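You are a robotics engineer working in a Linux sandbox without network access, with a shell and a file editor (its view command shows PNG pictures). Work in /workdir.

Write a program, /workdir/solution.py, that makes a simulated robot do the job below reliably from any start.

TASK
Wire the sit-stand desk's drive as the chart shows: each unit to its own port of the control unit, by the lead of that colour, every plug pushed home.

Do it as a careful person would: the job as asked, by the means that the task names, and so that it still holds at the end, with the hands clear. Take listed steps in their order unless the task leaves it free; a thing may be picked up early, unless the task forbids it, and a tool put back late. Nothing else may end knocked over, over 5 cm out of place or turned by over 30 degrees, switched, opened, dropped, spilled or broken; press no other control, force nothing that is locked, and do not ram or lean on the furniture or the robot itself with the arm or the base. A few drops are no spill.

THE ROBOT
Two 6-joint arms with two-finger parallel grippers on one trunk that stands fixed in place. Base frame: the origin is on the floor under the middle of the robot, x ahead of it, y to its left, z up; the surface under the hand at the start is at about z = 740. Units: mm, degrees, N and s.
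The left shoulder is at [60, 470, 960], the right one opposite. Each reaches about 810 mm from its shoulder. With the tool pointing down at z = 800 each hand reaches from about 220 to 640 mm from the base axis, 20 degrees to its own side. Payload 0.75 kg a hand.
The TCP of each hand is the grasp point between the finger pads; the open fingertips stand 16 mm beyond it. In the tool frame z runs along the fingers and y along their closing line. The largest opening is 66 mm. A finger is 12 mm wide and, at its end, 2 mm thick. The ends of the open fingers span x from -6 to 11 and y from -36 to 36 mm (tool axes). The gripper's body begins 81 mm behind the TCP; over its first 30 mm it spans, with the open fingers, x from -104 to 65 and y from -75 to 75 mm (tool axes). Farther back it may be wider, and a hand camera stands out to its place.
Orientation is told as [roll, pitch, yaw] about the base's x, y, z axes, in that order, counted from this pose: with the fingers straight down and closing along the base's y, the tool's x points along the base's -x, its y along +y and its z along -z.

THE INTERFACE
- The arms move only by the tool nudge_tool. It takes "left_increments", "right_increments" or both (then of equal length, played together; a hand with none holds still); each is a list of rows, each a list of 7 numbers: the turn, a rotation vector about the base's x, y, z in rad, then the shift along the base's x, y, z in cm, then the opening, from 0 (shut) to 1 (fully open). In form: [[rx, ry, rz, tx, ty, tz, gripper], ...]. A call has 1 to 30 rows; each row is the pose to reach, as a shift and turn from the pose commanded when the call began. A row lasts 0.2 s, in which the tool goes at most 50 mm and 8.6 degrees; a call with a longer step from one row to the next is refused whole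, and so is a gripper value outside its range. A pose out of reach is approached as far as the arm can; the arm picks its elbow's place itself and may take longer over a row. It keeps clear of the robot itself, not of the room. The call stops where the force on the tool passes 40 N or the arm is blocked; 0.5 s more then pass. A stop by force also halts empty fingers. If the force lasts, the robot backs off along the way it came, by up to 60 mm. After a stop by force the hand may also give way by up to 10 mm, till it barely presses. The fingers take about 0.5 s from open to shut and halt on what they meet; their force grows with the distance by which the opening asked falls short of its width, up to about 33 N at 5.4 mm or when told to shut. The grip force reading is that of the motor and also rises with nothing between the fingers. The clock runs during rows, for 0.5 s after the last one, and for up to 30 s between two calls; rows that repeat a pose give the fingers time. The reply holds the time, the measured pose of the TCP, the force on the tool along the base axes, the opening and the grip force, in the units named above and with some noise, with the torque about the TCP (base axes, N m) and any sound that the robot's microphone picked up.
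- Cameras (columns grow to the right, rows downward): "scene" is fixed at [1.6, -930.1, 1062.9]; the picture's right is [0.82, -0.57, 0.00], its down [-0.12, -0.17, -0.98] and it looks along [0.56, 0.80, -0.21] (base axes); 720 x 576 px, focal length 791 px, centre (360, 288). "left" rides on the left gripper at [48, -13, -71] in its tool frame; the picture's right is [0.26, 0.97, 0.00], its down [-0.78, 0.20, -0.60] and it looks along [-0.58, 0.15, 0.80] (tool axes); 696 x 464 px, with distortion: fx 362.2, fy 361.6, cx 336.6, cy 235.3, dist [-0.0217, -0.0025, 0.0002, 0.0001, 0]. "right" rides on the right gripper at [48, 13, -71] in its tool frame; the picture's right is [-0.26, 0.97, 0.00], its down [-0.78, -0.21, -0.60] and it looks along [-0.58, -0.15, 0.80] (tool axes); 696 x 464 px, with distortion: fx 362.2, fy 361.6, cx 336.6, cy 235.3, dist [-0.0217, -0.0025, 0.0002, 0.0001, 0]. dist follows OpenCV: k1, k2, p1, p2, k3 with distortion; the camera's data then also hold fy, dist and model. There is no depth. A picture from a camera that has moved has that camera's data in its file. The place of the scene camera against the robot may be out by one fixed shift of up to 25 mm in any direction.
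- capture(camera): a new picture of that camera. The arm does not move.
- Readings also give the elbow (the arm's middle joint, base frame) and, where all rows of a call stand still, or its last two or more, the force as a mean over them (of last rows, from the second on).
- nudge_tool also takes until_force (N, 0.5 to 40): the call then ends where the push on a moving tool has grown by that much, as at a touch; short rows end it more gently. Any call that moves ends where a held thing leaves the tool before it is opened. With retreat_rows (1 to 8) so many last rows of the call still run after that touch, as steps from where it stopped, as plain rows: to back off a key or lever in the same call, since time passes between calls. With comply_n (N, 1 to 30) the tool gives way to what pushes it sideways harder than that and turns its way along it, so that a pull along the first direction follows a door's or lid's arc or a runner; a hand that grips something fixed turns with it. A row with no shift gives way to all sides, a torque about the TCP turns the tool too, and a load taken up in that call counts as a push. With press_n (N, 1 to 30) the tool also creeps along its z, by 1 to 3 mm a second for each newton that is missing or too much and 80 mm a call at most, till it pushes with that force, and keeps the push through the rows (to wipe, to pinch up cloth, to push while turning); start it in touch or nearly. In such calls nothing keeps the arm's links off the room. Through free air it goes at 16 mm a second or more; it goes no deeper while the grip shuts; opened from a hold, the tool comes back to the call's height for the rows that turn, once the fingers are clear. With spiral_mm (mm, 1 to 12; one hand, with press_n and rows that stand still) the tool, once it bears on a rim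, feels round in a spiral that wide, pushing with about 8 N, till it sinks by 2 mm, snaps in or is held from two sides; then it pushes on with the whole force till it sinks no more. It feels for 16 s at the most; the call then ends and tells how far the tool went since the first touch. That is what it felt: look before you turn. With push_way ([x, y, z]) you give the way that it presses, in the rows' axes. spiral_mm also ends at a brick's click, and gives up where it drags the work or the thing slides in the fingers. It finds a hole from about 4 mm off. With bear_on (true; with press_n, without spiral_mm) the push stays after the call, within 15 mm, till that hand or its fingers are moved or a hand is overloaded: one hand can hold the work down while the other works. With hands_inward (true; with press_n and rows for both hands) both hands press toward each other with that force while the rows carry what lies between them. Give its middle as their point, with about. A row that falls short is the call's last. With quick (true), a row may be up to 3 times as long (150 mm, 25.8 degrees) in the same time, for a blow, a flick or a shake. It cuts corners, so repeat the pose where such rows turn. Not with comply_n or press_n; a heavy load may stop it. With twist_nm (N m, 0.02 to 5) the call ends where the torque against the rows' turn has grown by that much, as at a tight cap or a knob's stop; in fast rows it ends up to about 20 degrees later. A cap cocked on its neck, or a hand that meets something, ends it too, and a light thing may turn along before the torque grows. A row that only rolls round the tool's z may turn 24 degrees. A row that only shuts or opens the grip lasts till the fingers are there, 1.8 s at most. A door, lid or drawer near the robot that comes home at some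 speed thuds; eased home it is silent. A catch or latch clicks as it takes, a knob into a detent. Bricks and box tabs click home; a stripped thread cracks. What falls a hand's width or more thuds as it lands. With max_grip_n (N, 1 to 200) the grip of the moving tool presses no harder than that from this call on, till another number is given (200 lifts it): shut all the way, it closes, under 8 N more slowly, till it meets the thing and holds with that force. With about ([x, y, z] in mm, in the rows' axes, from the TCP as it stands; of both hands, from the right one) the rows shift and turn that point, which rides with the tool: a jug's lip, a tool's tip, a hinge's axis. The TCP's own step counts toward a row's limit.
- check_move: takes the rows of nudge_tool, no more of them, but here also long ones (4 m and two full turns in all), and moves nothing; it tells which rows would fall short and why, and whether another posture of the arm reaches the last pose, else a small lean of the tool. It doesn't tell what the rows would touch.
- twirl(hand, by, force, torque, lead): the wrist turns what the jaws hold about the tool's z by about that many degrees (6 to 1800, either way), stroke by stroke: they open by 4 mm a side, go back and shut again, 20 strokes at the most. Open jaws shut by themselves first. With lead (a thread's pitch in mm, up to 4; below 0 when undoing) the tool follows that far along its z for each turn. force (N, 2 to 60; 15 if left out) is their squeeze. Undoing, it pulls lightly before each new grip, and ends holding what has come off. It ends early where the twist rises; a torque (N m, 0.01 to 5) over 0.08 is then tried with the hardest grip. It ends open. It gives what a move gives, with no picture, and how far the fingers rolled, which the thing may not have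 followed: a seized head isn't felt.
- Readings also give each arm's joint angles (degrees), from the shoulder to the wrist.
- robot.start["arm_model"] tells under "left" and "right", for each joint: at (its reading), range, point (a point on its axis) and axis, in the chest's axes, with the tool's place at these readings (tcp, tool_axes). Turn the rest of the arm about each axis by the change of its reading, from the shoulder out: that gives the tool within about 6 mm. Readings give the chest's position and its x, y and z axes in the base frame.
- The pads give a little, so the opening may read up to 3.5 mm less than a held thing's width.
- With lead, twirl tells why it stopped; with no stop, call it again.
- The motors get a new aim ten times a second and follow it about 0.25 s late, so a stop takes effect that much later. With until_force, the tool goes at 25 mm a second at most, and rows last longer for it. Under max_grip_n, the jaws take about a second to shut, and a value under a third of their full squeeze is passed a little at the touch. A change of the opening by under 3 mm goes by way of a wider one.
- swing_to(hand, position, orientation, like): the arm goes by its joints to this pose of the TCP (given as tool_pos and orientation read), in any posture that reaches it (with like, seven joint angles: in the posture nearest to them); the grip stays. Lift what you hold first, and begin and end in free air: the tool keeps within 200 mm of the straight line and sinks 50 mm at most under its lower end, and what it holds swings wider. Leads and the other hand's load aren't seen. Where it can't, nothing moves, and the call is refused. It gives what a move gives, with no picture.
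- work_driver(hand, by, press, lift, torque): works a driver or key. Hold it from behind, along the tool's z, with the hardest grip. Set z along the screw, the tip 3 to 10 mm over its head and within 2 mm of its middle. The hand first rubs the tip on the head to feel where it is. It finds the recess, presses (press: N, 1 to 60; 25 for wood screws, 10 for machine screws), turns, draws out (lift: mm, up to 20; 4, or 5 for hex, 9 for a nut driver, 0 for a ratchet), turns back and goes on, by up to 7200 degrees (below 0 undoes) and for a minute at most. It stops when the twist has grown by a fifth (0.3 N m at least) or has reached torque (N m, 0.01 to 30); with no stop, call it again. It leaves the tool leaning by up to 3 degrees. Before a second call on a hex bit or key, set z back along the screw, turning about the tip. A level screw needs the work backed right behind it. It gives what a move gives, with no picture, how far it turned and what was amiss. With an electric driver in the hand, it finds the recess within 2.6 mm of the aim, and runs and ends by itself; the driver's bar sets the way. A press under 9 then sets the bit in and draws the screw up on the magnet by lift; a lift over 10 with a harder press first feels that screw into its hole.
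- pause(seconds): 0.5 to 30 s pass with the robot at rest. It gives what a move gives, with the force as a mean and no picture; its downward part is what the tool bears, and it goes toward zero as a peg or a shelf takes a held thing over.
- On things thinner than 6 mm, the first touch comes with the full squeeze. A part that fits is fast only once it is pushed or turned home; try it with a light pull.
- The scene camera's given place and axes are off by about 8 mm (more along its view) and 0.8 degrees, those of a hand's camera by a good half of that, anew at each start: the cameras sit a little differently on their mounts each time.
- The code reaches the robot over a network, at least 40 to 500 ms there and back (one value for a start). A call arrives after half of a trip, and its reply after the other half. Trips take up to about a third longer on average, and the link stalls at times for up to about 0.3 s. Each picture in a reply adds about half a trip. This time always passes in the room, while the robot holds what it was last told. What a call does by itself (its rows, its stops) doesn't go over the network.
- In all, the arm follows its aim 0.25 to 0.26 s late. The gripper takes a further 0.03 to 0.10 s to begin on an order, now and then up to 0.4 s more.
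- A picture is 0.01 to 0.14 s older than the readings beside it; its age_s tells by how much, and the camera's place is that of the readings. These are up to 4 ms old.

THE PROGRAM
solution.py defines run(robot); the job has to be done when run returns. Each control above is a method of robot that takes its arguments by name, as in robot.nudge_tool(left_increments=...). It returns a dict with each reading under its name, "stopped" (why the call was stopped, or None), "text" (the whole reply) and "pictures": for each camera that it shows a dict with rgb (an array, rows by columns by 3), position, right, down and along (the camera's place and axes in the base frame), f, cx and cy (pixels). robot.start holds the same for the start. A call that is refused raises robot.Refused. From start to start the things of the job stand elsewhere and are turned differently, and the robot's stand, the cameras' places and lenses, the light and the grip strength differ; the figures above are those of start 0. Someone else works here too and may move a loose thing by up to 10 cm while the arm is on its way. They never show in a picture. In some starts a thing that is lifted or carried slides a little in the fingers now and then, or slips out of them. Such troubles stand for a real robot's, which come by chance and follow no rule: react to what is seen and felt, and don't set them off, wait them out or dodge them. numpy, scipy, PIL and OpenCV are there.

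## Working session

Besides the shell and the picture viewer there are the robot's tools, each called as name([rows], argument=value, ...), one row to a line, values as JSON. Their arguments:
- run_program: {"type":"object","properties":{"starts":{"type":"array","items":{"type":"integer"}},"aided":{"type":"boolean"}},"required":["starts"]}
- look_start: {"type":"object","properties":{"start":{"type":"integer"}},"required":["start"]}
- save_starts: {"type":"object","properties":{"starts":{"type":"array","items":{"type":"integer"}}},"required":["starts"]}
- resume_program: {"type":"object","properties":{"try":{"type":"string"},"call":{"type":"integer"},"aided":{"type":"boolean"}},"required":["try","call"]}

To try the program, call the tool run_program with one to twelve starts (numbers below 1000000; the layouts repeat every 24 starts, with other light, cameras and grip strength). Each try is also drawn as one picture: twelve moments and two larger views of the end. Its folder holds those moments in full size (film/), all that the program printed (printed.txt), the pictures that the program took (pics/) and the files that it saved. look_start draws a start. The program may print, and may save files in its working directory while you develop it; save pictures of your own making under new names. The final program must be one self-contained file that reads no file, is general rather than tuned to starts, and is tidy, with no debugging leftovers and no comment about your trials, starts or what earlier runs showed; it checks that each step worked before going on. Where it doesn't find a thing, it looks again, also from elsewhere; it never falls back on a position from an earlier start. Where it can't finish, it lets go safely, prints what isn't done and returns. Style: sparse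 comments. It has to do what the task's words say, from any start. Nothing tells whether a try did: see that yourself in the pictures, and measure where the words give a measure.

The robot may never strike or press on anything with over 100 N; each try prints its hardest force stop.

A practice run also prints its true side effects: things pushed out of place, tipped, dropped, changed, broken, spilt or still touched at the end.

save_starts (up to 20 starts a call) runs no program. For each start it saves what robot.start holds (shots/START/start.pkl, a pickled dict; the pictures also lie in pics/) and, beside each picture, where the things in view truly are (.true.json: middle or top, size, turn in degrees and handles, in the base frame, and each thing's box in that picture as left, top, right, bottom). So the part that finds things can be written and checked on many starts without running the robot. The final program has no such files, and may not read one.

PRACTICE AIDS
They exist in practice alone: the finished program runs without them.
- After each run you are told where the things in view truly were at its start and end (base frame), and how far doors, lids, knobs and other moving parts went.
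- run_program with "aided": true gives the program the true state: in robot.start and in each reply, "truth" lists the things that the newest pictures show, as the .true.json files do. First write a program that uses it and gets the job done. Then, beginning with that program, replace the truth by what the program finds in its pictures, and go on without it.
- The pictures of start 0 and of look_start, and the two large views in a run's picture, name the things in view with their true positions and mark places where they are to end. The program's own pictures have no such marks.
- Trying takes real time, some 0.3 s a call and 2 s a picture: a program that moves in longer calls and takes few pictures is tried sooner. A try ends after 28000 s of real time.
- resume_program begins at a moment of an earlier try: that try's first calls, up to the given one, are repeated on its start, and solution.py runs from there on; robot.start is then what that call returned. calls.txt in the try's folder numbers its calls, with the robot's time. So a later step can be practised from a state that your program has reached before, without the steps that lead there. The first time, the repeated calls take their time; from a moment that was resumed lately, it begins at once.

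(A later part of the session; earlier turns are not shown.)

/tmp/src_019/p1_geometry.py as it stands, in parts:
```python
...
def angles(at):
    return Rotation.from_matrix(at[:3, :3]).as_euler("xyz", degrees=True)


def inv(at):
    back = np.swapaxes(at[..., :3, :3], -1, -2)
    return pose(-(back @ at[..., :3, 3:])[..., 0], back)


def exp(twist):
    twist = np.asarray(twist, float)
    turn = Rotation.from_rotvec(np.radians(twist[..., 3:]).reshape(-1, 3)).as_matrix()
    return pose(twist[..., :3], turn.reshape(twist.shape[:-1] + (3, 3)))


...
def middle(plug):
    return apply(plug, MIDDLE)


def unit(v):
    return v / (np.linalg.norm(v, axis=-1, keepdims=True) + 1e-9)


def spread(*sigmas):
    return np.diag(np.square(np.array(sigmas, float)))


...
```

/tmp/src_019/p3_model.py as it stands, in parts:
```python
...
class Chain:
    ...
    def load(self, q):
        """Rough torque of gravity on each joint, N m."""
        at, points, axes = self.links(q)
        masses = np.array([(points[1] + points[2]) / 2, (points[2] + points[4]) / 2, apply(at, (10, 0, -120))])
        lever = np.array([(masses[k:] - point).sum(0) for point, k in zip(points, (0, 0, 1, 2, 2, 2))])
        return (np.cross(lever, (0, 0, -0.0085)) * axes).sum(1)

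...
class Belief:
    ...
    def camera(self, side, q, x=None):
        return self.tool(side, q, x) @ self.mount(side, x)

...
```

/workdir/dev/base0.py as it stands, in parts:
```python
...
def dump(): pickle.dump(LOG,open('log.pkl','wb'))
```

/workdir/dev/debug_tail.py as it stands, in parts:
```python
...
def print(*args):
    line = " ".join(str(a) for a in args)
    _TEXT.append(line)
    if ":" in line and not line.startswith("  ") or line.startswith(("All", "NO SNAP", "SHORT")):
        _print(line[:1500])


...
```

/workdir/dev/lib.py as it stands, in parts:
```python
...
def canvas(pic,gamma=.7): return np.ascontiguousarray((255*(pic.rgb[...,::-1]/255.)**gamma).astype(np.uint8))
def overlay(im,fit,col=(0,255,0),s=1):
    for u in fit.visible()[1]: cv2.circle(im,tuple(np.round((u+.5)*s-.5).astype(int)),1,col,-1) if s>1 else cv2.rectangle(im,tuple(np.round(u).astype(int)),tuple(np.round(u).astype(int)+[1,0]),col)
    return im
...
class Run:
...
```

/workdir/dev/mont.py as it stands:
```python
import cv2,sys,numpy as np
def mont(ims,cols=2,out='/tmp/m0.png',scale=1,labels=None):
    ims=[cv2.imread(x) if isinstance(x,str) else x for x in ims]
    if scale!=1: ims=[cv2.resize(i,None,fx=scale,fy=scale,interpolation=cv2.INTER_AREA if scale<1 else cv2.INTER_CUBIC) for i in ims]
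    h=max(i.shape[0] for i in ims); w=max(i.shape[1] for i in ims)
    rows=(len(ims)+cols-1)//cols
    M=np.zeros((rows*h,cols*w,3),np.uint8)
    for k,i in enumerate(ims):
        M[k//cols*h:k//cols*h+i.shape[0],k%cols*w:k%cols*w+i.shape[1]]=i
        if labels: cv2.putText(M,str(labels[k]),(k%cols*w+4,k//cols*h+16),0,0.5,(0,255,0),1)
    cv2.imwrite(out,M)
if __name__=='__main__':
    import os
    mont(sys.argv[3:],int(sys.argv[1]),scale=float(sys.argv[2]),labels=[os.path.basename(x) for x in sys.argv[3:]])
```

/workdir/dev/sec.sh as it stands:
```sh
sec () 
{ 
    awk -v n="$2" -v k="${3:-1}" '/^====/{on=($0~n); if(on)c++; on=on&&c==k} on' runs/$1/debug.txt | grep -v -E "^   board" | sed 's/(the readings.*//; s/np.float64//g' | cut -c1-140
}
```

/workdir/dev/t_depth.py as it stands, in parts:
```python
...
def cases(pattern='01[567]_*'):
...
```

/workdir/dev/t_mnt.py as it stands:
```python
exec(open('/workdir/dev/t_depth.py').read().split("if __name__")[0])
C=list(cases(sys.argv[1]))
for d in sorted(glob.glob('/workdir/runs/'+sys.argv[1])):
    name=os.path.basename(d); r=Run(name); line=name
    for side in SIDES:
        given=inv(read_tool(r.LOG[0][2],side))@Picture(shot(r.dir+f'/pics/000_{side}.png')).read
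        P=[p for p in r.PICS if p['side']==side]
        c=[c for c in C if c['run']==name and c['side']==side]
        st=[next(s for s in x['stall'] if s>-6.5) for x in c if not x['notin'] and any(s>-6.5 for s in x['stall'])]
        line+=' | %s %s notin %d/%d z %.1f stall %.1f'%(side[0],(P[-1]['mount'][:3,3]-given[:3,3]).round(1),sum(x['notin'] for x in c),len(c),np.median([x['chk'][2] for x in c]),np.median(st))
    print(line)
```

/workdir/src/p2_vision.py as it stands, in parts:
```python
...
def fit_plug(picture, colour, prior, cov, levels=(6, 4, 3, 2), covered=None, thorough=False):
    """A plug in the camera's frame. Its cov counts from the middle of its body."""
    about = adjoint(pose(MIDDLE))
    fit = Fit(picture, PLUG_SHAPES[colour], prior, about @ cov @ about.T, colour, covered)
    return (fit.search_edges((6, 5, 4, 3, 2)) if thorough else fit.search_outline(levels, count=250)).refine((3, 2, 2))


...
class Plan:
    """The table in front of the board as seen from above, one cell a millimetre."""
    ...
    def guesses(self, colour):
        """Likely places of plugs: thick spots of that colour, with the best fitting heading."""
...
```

```bash
cd /workdir && grep -n -E "^(====|found|   [A-Za-z0-9 ]+ black|[A-Za-z0-9 ]+:|ASIDE|lay|   \[pic|   !!.*stopped)" runs/020_start44/debug.txt | head -75 | sed 's/(the readings.*//' | cut -c1-130
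```

```text
3:   [pic 1] call 3 left
5:   [pic 2] call 5 left
6:   [pic 3] call 8 right
8:   [pic 4] call 10 right
10:   [pic 5] call 12 right
12:   M1 black [-112.91  -51.23    5.71] [0.63 0.58 4.11]
13:   left column black [-130.08  420.48    6.58] [-0.61  0.08  8.8 ]
14:   M2 black [-90.7  -57.96   7.44] [ 0.59 -2.33 10.48]
15:   right column black [ -90.05 -443.18    6.43] [-1.35 -0.18  2.91]
24:   [pic 6] call 14 right
26:found 16.8 [-153.13  -12.67    4.23] [  2.59   0.31 -21.93]
27:   [pic 7] call 16 right
28:found 0.8 [-153.16  -13.61    4.38] [ -0.34  -0.14 -22.39]
29:==== DC red right 30 True False [-17.8    0.    13.02]
30:   [pic 8] call 20 right
34:   [pic 9] call 30 right
37:   [pic 10] call 35 right
51:   [pic 11] call 52 right
61:   [pic 12] call 68 right
63:ASIDE USB
64:   [pic 13] call 70 right
65:found 37.9 [-37.2  -99.18   5.28] [0.12 0.02 2.66]
66:   [pic 14] call 72 right
67:found 0.7 [-36.72 -99.27   5.25] [-0.1  -1.68  2.52]
68:==== USB white right 15 True False [-13.83   0.    12.13]
69:   [pic 15] call 76 right
72:lay [-100.  -165.     5.3]
73:   [pic 16] call 89 right
74:found 30.2 [-133.02 -100.16    4.51] [1.85 1.01 6.67]
75:   [pic 17] call 91 right
76:found 0.8 [-132.38 -100.68    4.75] [-0.5  -1.12  5.91]
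77:==== KEYS blue right 15 True False [-13.83   0.    12.13]
78:   [pic 18] call 95 right
81:   [pic 19] call 105 right
84:   [pic 20] call 110 right
99:   [pic 21] call 128 right
110:   [pic 22] call 145 right
112:   [pic 23] call 147 right
113:found 2.5 [-111.34  -53.4     5.8 ] [-0.17 -0.26  3.36]
114:==== M1 black right 25 True False [-16.48   0.    11.36]
115:   [pic 24] call 151 right
118:   [pic 25] call 161 right
121:   [pic 26] call 166 right
137:   [pic 27] call 185 right
148:   [pic 28] call 202 right
150:   [pic 29] call 204 right
151:   [pic 30] call 206 right
152:M2: it isn't where it was
153:   [pic 31] call 208 right
154:   [pic 32] call 210 right
155:   [pic 33] call 212 right
156:   [pic 34] call 214 right
157:   [pic 35] call 217 left
159:   [pic 36] call 219 left
161:   [pic 37] call 221 left
162:   left column black [-130.55  419.42    6.39] [0.38 0.23 8.53]
163:   M2 black [-66.49  36.     6.48] [-0.32 -0.24 13.02]
164:   right column black [ -96.59 -444.42    6.58] [ -1.88  -0.29 -36.36]
171:   [pic 38] call 224 right
172:found 0.5 [-66.01  35.76   6.17] [-0.55 -0.12 12.59]
173:==== M2 black right 15 True False [-13.83   0.    10.63]
174:   [pic 39] call 228 right
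177:   [pic 40] call 238 right
180:   [pic 41] call 243 right
195:   [pic 42] call 261 right
206:   [pic 43] call 278 right
208:   [pic 44] call 280 right
209:found 2.6 [-79.76 155.12   4.31] [-0.79 -0.16  2.21]
210:==== SENSE yellow right 35 True False [-19.12   0.    13.04]
211:   [pic 45] call 284 right
214:   [pic 46] call 294 right
217:   [pic 47] call 299 right
234:   [pic 48] call 319 right
244:   [pic 49] call 335 right
246:   [pic 50] call 337 right
```

```bash
cd /workdir && python3 dev/t_mnt.py '020_*' 2>/dev/null; . dev/sec.sh; sec 020_start39 DC 1 | head -30
```

```text
020_start26 | l [-5.9 -2.9  3.4] notin 0/6 z 0.4 stall -5.2 | r [2.1 1.  0. ] notin 1/7 z -0.2 stall -4.2
020_start30 | l [ 1.6 -2.9 -8.2] notin 3/9 z 0.5 stall -5.0 | r [2.5 3.  1.6] notin 0/6 z -0.6 stall -5.0
020_start31 | l [  2.4   0.8 -13.5] notin 1/5 z 0.3 stall -6.1 | r [-1.6  0.3  3.7] notin 0/8 z -0.2 stall -5.2
020_start37 | l [ 4.4 -1.   0.9] notin 0/3 z 0.6 stall -4.4 | r [ 3.8 -0.4 -1.1] notin 0/9 z -0.6 stall -5.5
020_start39 | l [-1.9  8.1 -1.5] notin 7/25 z 0.0 stall -5.4 | r [  4.4  -0.3 -11.3] notin 0/6 z -0.4 stall -5.0
020_start41 | l [ 3.6 -0.5 -5.4] notin 0/3 z 0.4 stall -5.6 | r [ 1.9  1.6 -3.6] notin 3/13 z -0.3 stall -5.8
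020_start42 | l [-0.5  2.6 -1.7] notin 3/6 z 0.1 stall -4.6 | r [-0.4  2.7  5.8] notin 0/9 z -0.5 stall -5.9
020_start43 | l [-3.   0.9  2.3] notin 1/4 z 0.5 stall -4.8 | r [ 2.1  3.  -3.2] notin 0/9 z -0.7 stall -5.5
020_start44 | l [7.6 0.6 1.2] notin 1/4 z 0.6 stall -4.8 | r [  6.9  -2.4 -12.6] notin 0/9 z -0.3 stall -5.1
020_start45 | l [  7.2  -1.8 -11.1] notin 0/5 z 0.5 stall -4.7 | r [-5.   1.   7.9] notin 0/7 z -0.3 stall -5.6
020_start46 | l [-6.2  2.7  3.3] notin 4/10 z 0.2 stall -5.3 | r [ 2.9  3.4 -4.1] notin 1/7 z -0.5 stall -4.7
020_start47 | l [ 2.1  3.7 -4.4] notin 0/6 z 0.3 stall -3.6 | r [-2.2  1.3  1.1] notin 0/6 z -0.2 stall -4.4
==== DC red left 15 True False [-13.83   0.    12.13]
   [pic 8] call 21 left
follow 0.98 [ 0.36  0.04  0.09  0.43 -0.1   0.28]
gap 15.7 offset [ 1.01 -0.44 -0.58 -0.09  0.03  0.08]
   [pic 9] call 31 left
check 0.94 [-0.49  0.1   0.22 -0.02 -0.37  0.16] 0.96 [-0.56  0.1   0.31 -0.02 -0.48  0.15]
nearer -4.0
   [pic 10] call 36 left
check 0.94 [-0.47  0.08  0.26 -0.   -0.5   0.13] 0.97 [-0.51  0.08  0.34 -0.   -0.75  0.16]
nearer -4.3
-8 [-16.2    1.02   0.25  -0.12  -0.21  -0.16] [-14.1  13.9   2.1]
-5 [-13.41   0.99  -0.37  -0.11  -0.19  -0.17] [-14.1  14.6   2.2]
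-2 [-11.18   0.46  -0.4   -0.13  -0.09   0.11] [-14.   13.7   2.4]
push 0.0 [-9.39  1.04  0.49 -0.14 -0.1   0.11] [-14.7  14.6   1.6]
push 0.0 [-7.41 -0.65 -0.12 -0.14 -0.09  0.19] [-14.4  14.3   1.8]
push 0.0 [-5.81 -0.17  0.17 -0.15 -0.08  0.18] [-14.2  13.7   2.4]
push 0.0 [-5.15 -1.11 -0.45 -0.15  0.03  0.08] [-14.4  15.2   2.1]
push 3.5 [-4.88 -0.8  -0.02  0.1   0.33 -0.07] [-20.5  15.2   1.4]
push 7.0 [-4.86 -0.77 -0.51 -0.15  0.34  0.37] [-6.3 -3.8  3.3]
push 10.5 [-4.9  -0.56 -0.53  0.1   0.42 -0.26] [-27.9  12.9  -0.8]
   [pic 11] call 52 left
seat DC False [-0.02  0.1   0.17  0.18] 0.18 65 [ -5.57   0.18  -4.19  -0.08 -32.54  -1.38]
DC: it isn't properly in the socket
```

```bash
cd /workdir && cat > dev/t_near2.py <<'E'
exec(open('/workdir/dev/t_depth.py').read().split("if __name__")[0])
runs={};X=[]
for c in list(cases('01[89]_*'))+list(cases('020_*')):
    r=runs.setdefault(c['run'],Run(c['run'])); p=r.by[c['pic']]; sign=1 if c['side']=='left' else -1
    k=c['chk']; seen=p['held'][1]@exp(k[8:14] if c['last'] else k[1:7])
    if (k[7] if c['last'] else k[0])<0.4: continue
    place=middle(seen); sight=unit(p['mount'][:3,3]-place); n=0.7*(0.35*sign-place[1])/sight[1]
    used=np.clip(n,-4.5 if c['run'].startswith('020') else -2,4.5); sp=seen[:3,:3].T@sight
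    P=c['P']; 
    def at(f):
        Q=P[P[:,0]==f]; return Q[-1,1:4] if len(Q) else np.full(3,np.nan)
    X.append(dict(run=c['run'],side=c['side'],end=c['end'],colour=c['colour'],lean=c['lean'],y=place[1],sy=sight[1],used=used,sp=sp,notin=c['notin'],slid=c['slid'],p0=at(0),p3=at(3.5),p7=at(7),k=k,P=P,pic=c['pic']))
pickle.dump(X,open('/tmp/near.pkl','wb'))
E
python3 dev/t_near2.py; cat > /tmp/an.py <<'E'
import pickle,numpy as np
np.set_printoptions(suppress=True,precision=2,linewidth=200)
X=pickle.load(open('/tmp/near.pkl','rb')); print(len(X),'sight in plug frame',np.mean([x['sp'] for x in X],0))
for col in('black','red','yellow','blue','white'):
    S=[x for x in X if x['colour']==col and not x['notin'] and not x['slid']]
    print(col,len(S),[ (np.nanmedian([x[p][0] for x in S]).round(1),np.nanstd([x[p][0] for x in S]).round(1)) for p in('p0','p3','p7')],np.nanmedian([x['p7'][2] for x in S]),np.nanstd([x['p7'][2] for x in S]))
S=[x for x in X if not x['notin'] and not x['slid'] and np.isfinite(x['p7'][0])]
med={c:np.median([x['p7'][0] for x in S if x['colour']==c]) for c in('black','red','yellow','blue','white')}
e=np.array([x['p7'][0]-med[x['colour']]-x['used']*x['sp'][0] for x in S])   # uncorrected error
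sx=np.array([x['sp'][0] for x in S]); y=np.array([x['y'] for x in S]); sy=np.array([x['sy'] for x in S])
print('sd uncorrected',e.std(),'sd as used',np.std([x['p7'][0]-med[x['colour']] for x in S]))
for name,f in (('old',(0.35*np.sign(-sy)-y)/sy),('depth',-y/sy),('bayes',-(y+2.5*sy)*sy/(sy**2+.1**2)),('bayes.15',-(y+2.5*sy)*sy/(sy**2+.15**2))):
    A=np.c_[-f*sx,np.ones(len(f))]; w=np.linalg.lstsq(A,e,rcond=None)[0]; print(name,w,(e-A@w).std())
print('y vs sy',np.polyfit(sy,y,1),np.linalg.lstsq(np.c_[sy,np.sign(sy)],y,rcond=None)[0])
E
python3 /tmp/an.py
```

```text
445 sight in plug frame [-0.69  0.03  0.7 ]
black 119 [(np.float64(-8.4), np.float64(1.1)), (np.float64(-6.2), np.float64(1.2)), (np.float64(-4.2), np.float64(1.1))] -0.57 0.554427238584088
red 60 [(np.float64(-6.7), np.float64(0.8)), (np.float64(-5.3), np.float64(0.7)), (np.float64(-3.7), np.float64(1.0))] -0.51 0.4487148005384068
yellow 47 [(np.float64(-9.9), np.float64(1.5)), (np.float64(-5.6), np.float64(1.6)), (np.float64(-3.9), np.float64(0.9))] -0.33 0.5133118838347811
blue 57 [(np.float64(-9.7), np.float64(1.0)), (np.float64(-6.7), np.float64(1.5)), (np.float64(-4.2), np.float64(0.7))] -0.42 0.4790185667791752
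white 49 [(np.float64(-7.8), np.float64(1.0)), (np.float64(-6.1), np.float64(0.9)), (np.float64(-4.6), np.float64(0.9))] -0.23 0.4485933403498623
sd uncorrected 1.4261648449553694 sd as used 0.9513446451018536
old [0.71 0.07] 0.9136955999611882
depth [ 0.77 -1.44] 1.0841724250566416
bayes [ 1.2  -0.16] 1.202857118597324
bayes.15 [ 1.66 -0.16] 1.2223002454639735
y vs sy [-3.17 -0.  ] [-3.62  0.06]
```

```bash
cd /workdir && cat > /tmp/an2.py <<'E'
import pickle,numpy as np
from scipy.optimize import least_squares
np.set_printoptions(suppress=True,precision=2,linewidth=200)
X=pickle.load(open('/tmp/near.pkl','rb')); TIP=dict(black=11,red=9,yellow=11.5,blue=11.5,white=11)
med=dict(black=-4.2,red=-3.7,yellow=-3.9,blue=-4.2,white=-4.6)
S=[x for x in X if np.isfinite(x['p7'][0]) and not x['slid']]
for x in S:
    face=x['notin'] or (x['run']=='020_start39' and x['side']=='left' and x['P'][-1,1]-x['p3'][0]<0.9)
    x['face']=face; x['e']=(x['p7'][0]+TIP[x['colour']]-1.0 if face else x['p7'][0]-med[x['colour']]); x['u']=-(x['e']-x['used']*x['sp'][0])/x['sp'][0]
# per start and side
import itertools
G=[(k,list(g)) for k,g in itertools.groupby(sorted(S,key=lambda x:(x['run'],x['side'])),key=lambda x:(x['run'],x['side']))]
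rows=[]
for k,g in G:
    s=1 if k[1]=='left' else -1
    rows.append((np.median([abs(x['sy']) for x in g]),np.median([s*x['y'] for x in g]),np.median([x['used'] for x in g]),np.median([x['u'] for x in g]),len(g),sum(x['face'] for x in g),k[0][2:]+k[1][0]))
for r in sorted(rows)[:14]+sorted(rows)[-8:]: print('base %.3f y %.2f used %.1f needed %.1f n %d face %d %s'%r)
s=np.array([1 if x['side']=='left' else -1 for x in S]); y=s*np.array([x['y'] for x in S]); b=np.abs([x['sy'] for x in S]); u=np.array([x['u'] for x in S])
def model(p): return p[0]*(y-p[1])*b/(b**2+p[2]**2)+p[3]+p[4]*(b-0.137)
for free in ([0,1],[0,1,2],[0,1,2,3],[0,1,2,3,4],[0,3,4]):
    p0=np.array([.7,.35,0.0 if 2 not in free else .05,0,0])
    def f(v): p=p0.copy(); p[free]=v; return model(p)-u
    r=least_squares(f,p0[free],loss='soft_l1'); p=p0.copy(); p[free]=r.x; print(free,p,np.median(np.abs(r.fun)).round(2),r.fun.std().round(2),(np.abs(r.fun)>3).sum())
print('none',np.median(np.abs(u-np.median(u))),u.std(),(np.abs(u-np.median(u))>3).sum(),np.median(u))
E
python3 /tmp/an2.py
```

```text
base 0.048 y -0.02 used -4.5 needed 0.4 n 23 face 18 0_start39l
base 0.078 y 0.09 used -2.0 needed 0.5 n 6 face 3 9_start25r
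base 0.091 y 0.27 used -0.6 needed 0.2 n 3 face 0 9_start38l
base 0.094 y 0.23 used -0.9 needed 0.3 n 6 face 0 0_start47l
base 0.094 y 0.41 used 0.4 needed -0.3 n 9 face 0 0_start44r
base 0.094 y 0.47 used 0.9 needed 0.2 n 7 face 2 8_start7r
base 0.103 y 0.30 used -0.3 needed 1.2 n 3 face 2 0_start42l
base 0.108 y 0.20 used -1.0 needed 0.0 n 3 face 0 9_start40l
base 0.109 y 0.30 used -0.3 needed -0.4 n 4 face 0 0_start39r
base 0.110 y 0.33 used -0.1 needed 0.8 n 7 face 0 9_start38r
base 0.111 y 0.32 used -0.2 needed 1.4 n 6 face 0 9_start36l
base 0.113 y 0.43 used 0.5 needed 0.9 n 6 face 0 8_start23r
base 0.113 y 0.46 used 0.7 needed -0.8 n 3 face 1 9_start27l
base 0.113 y 0.30 used -0.3 needed 0.8 n 6 face 2 0_start46l
base 0.164 y 0.47 used 0.5 needed -0.2 n 6 face 0 9_start28l
base 0.165 y 0.64 used 1.3 needed 1.5 n 6 face 0 8_start22l
base 0.166 y 0.57 used 0.9 needed 0.3 n 4 face 0 8_start2l
base 0.175 y 0.54 used 0.8 needed 0.8 n 8 face 0 0_start42r
base 0.180 y 0.43 used 0.3 needed 0.8 n 6 face 0 0_start26l
base 0.180 y 0.51 used 0.6 needed 0.8 n 5 face 0 8_start15l
base 0.183 y 0.38 used 0.1 needed 1.0 n 6 face 0 9_start28r
base 0.183 y 0.70 used 1.3 needed 1.7 n 6 face 0 8_start23l
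[0, 1] [0.24 0.06 0.   0.   0.  ] 0.77 1.53 15
[0, 1, 2] [0.81 0.21 0.15 0.   0.  ] 0.75 1.49 16
[0, 1, 2, 3] [1.09 0.72 0.18 1.38 0.  ] 0.76 1.49 17
[0, 1, 2, 3, 4] [ 0.88  0.61  0.14  1.08 -2.82] 0.75 1.49 17
[0, 3, 4] [ 0.22  0.35  0.    0.53 -5.2 ] 0.8 1.55 15
none 0.7981632692538414 1.6715910476088247 19 0.6131203729951117
```

```bash
cd /workdir && cat > dev/t_s44.py <<'E'
exec(open('/workdir/dev/lib.py').read())
r=Run(sys.argv[1]); ims=[];labs=[]
for n in map(int,sys.argv[2].split(',')):
    pic,p=r.pic(n); plan=Plan(pic); im=canvas(pic,.8)
    print(n,p['side'],p['board'],p['jump'])
    for rating,guess in plan.guesses('black'):
        fit=fit_plug(pic,'black',inv(pic.camera)@guess,spread(3,3,1.2,5,3,7)); at=pic.camera@fit.at
        print('   %.2f %.2f'%(rating,fit.share),fit.count,at[:3,3],angles(at)); overlay(im,fit,(0,255,0) if fit.share>.45 and rating>1.2 else (0,0,255))
    ims.append(im); labs.append(str(n))
mont(ims,2,scale=1,labels=labs)
E
python3 dev/t_s44.py 020_start44 1,3,4,5; head -12 runs/020_start44/debug.txt
```

```text
1 left (0.9312733124359494, 652) [ 1.92  1.17  0.44 -0.05  0.08  0.18]
   1.89 0.92 100 [-67.53  33.25   6.93] [-0.51 -0.12  7.23]
   2.05 0.92 102 [-130.07  423.07    6.1 ] [-0.78  0.53  9.14]
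   1.82 0.92 100 [-67.76  33.46   7.23] [-0.47 -0.09  7.2 ]
   1.69 0.92 102 [-130.45  422.64    6.8 ] [-0.65  0.61  9.22]
   2.05 0.92 102 [-130.07  423.07    6.1 ] [-0.76  0.54  9.13]
3 right None [0. 0. 0. 0. 0. 0.]
   2.23 0.82 105 [-90.7  -57.96   7.45] [ 0.59 -2.33 10.49]
   2.20 0.83 105 [-90.83 -57.97   7.66] [ 0.54 -2.37 10.47]
4 right (0.9067976539057315, 681) [-0.87  6.65 -2.04 -5.62  3.04  6.4 ]
   1.84 0.93 99 [-67.75  36.46   6.68] [-0.97  0.22  7.34]
   2.09 0.91 102 [-112.91  -51.24    5.72] [0.6  0.57 4.09]
   1.68 0.93 99 [-68.21  35.89   7.34] [-1.04  0.18  7.29]
   1.70 0.90 102 [-113.2   -51.55    6.23] [0.67 0.65 4.16]
   2.09 0.91 102 [-112.91  -51.23    5.71] [0.62 0.58 4.1 ]
5 right (0.9050337268763057, 315) [-1.24 -1.49 -0.62 -0.08  0.14  0.  ]
   2.22 0.89 105 [ -90.05 -443.18    6.42] [-1.35 -0.17  2.91]
   2.22 0.89 105 [ -90.05 -443.18    6.42] [-1.35 -0.17  2.9 ]
   board (0.9502974112770709, 726) [ 33.54 112.38   1.1    1.    -0.11   1.84]
   board None [0. 0. 0. 0. 0. 0.]
   [pic 1] call 3 left
   board (0.9312733124359494, 652) [ 1.92  1.17  0.44 -0.05  0.08  0.18]
   [pic 2] call 5 left
   [pic 3] call 8 right
   board None [0. 0. 0. 0. 0. 0.]
   [pic 4] call 10 right
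   board (0.9067976539057315, 681) [-0.87  6.65 -2.04 -5.62  3.04  6.4 ]
   [pic 5] call 12 right
   board (0.9050337268763057, 315) [-1.24 -1.49 -0.62 -0.08  0.14  0.  ]
   M1 black [-112.91  -51.23    5.71] [0.63 0.58 4.11]
```

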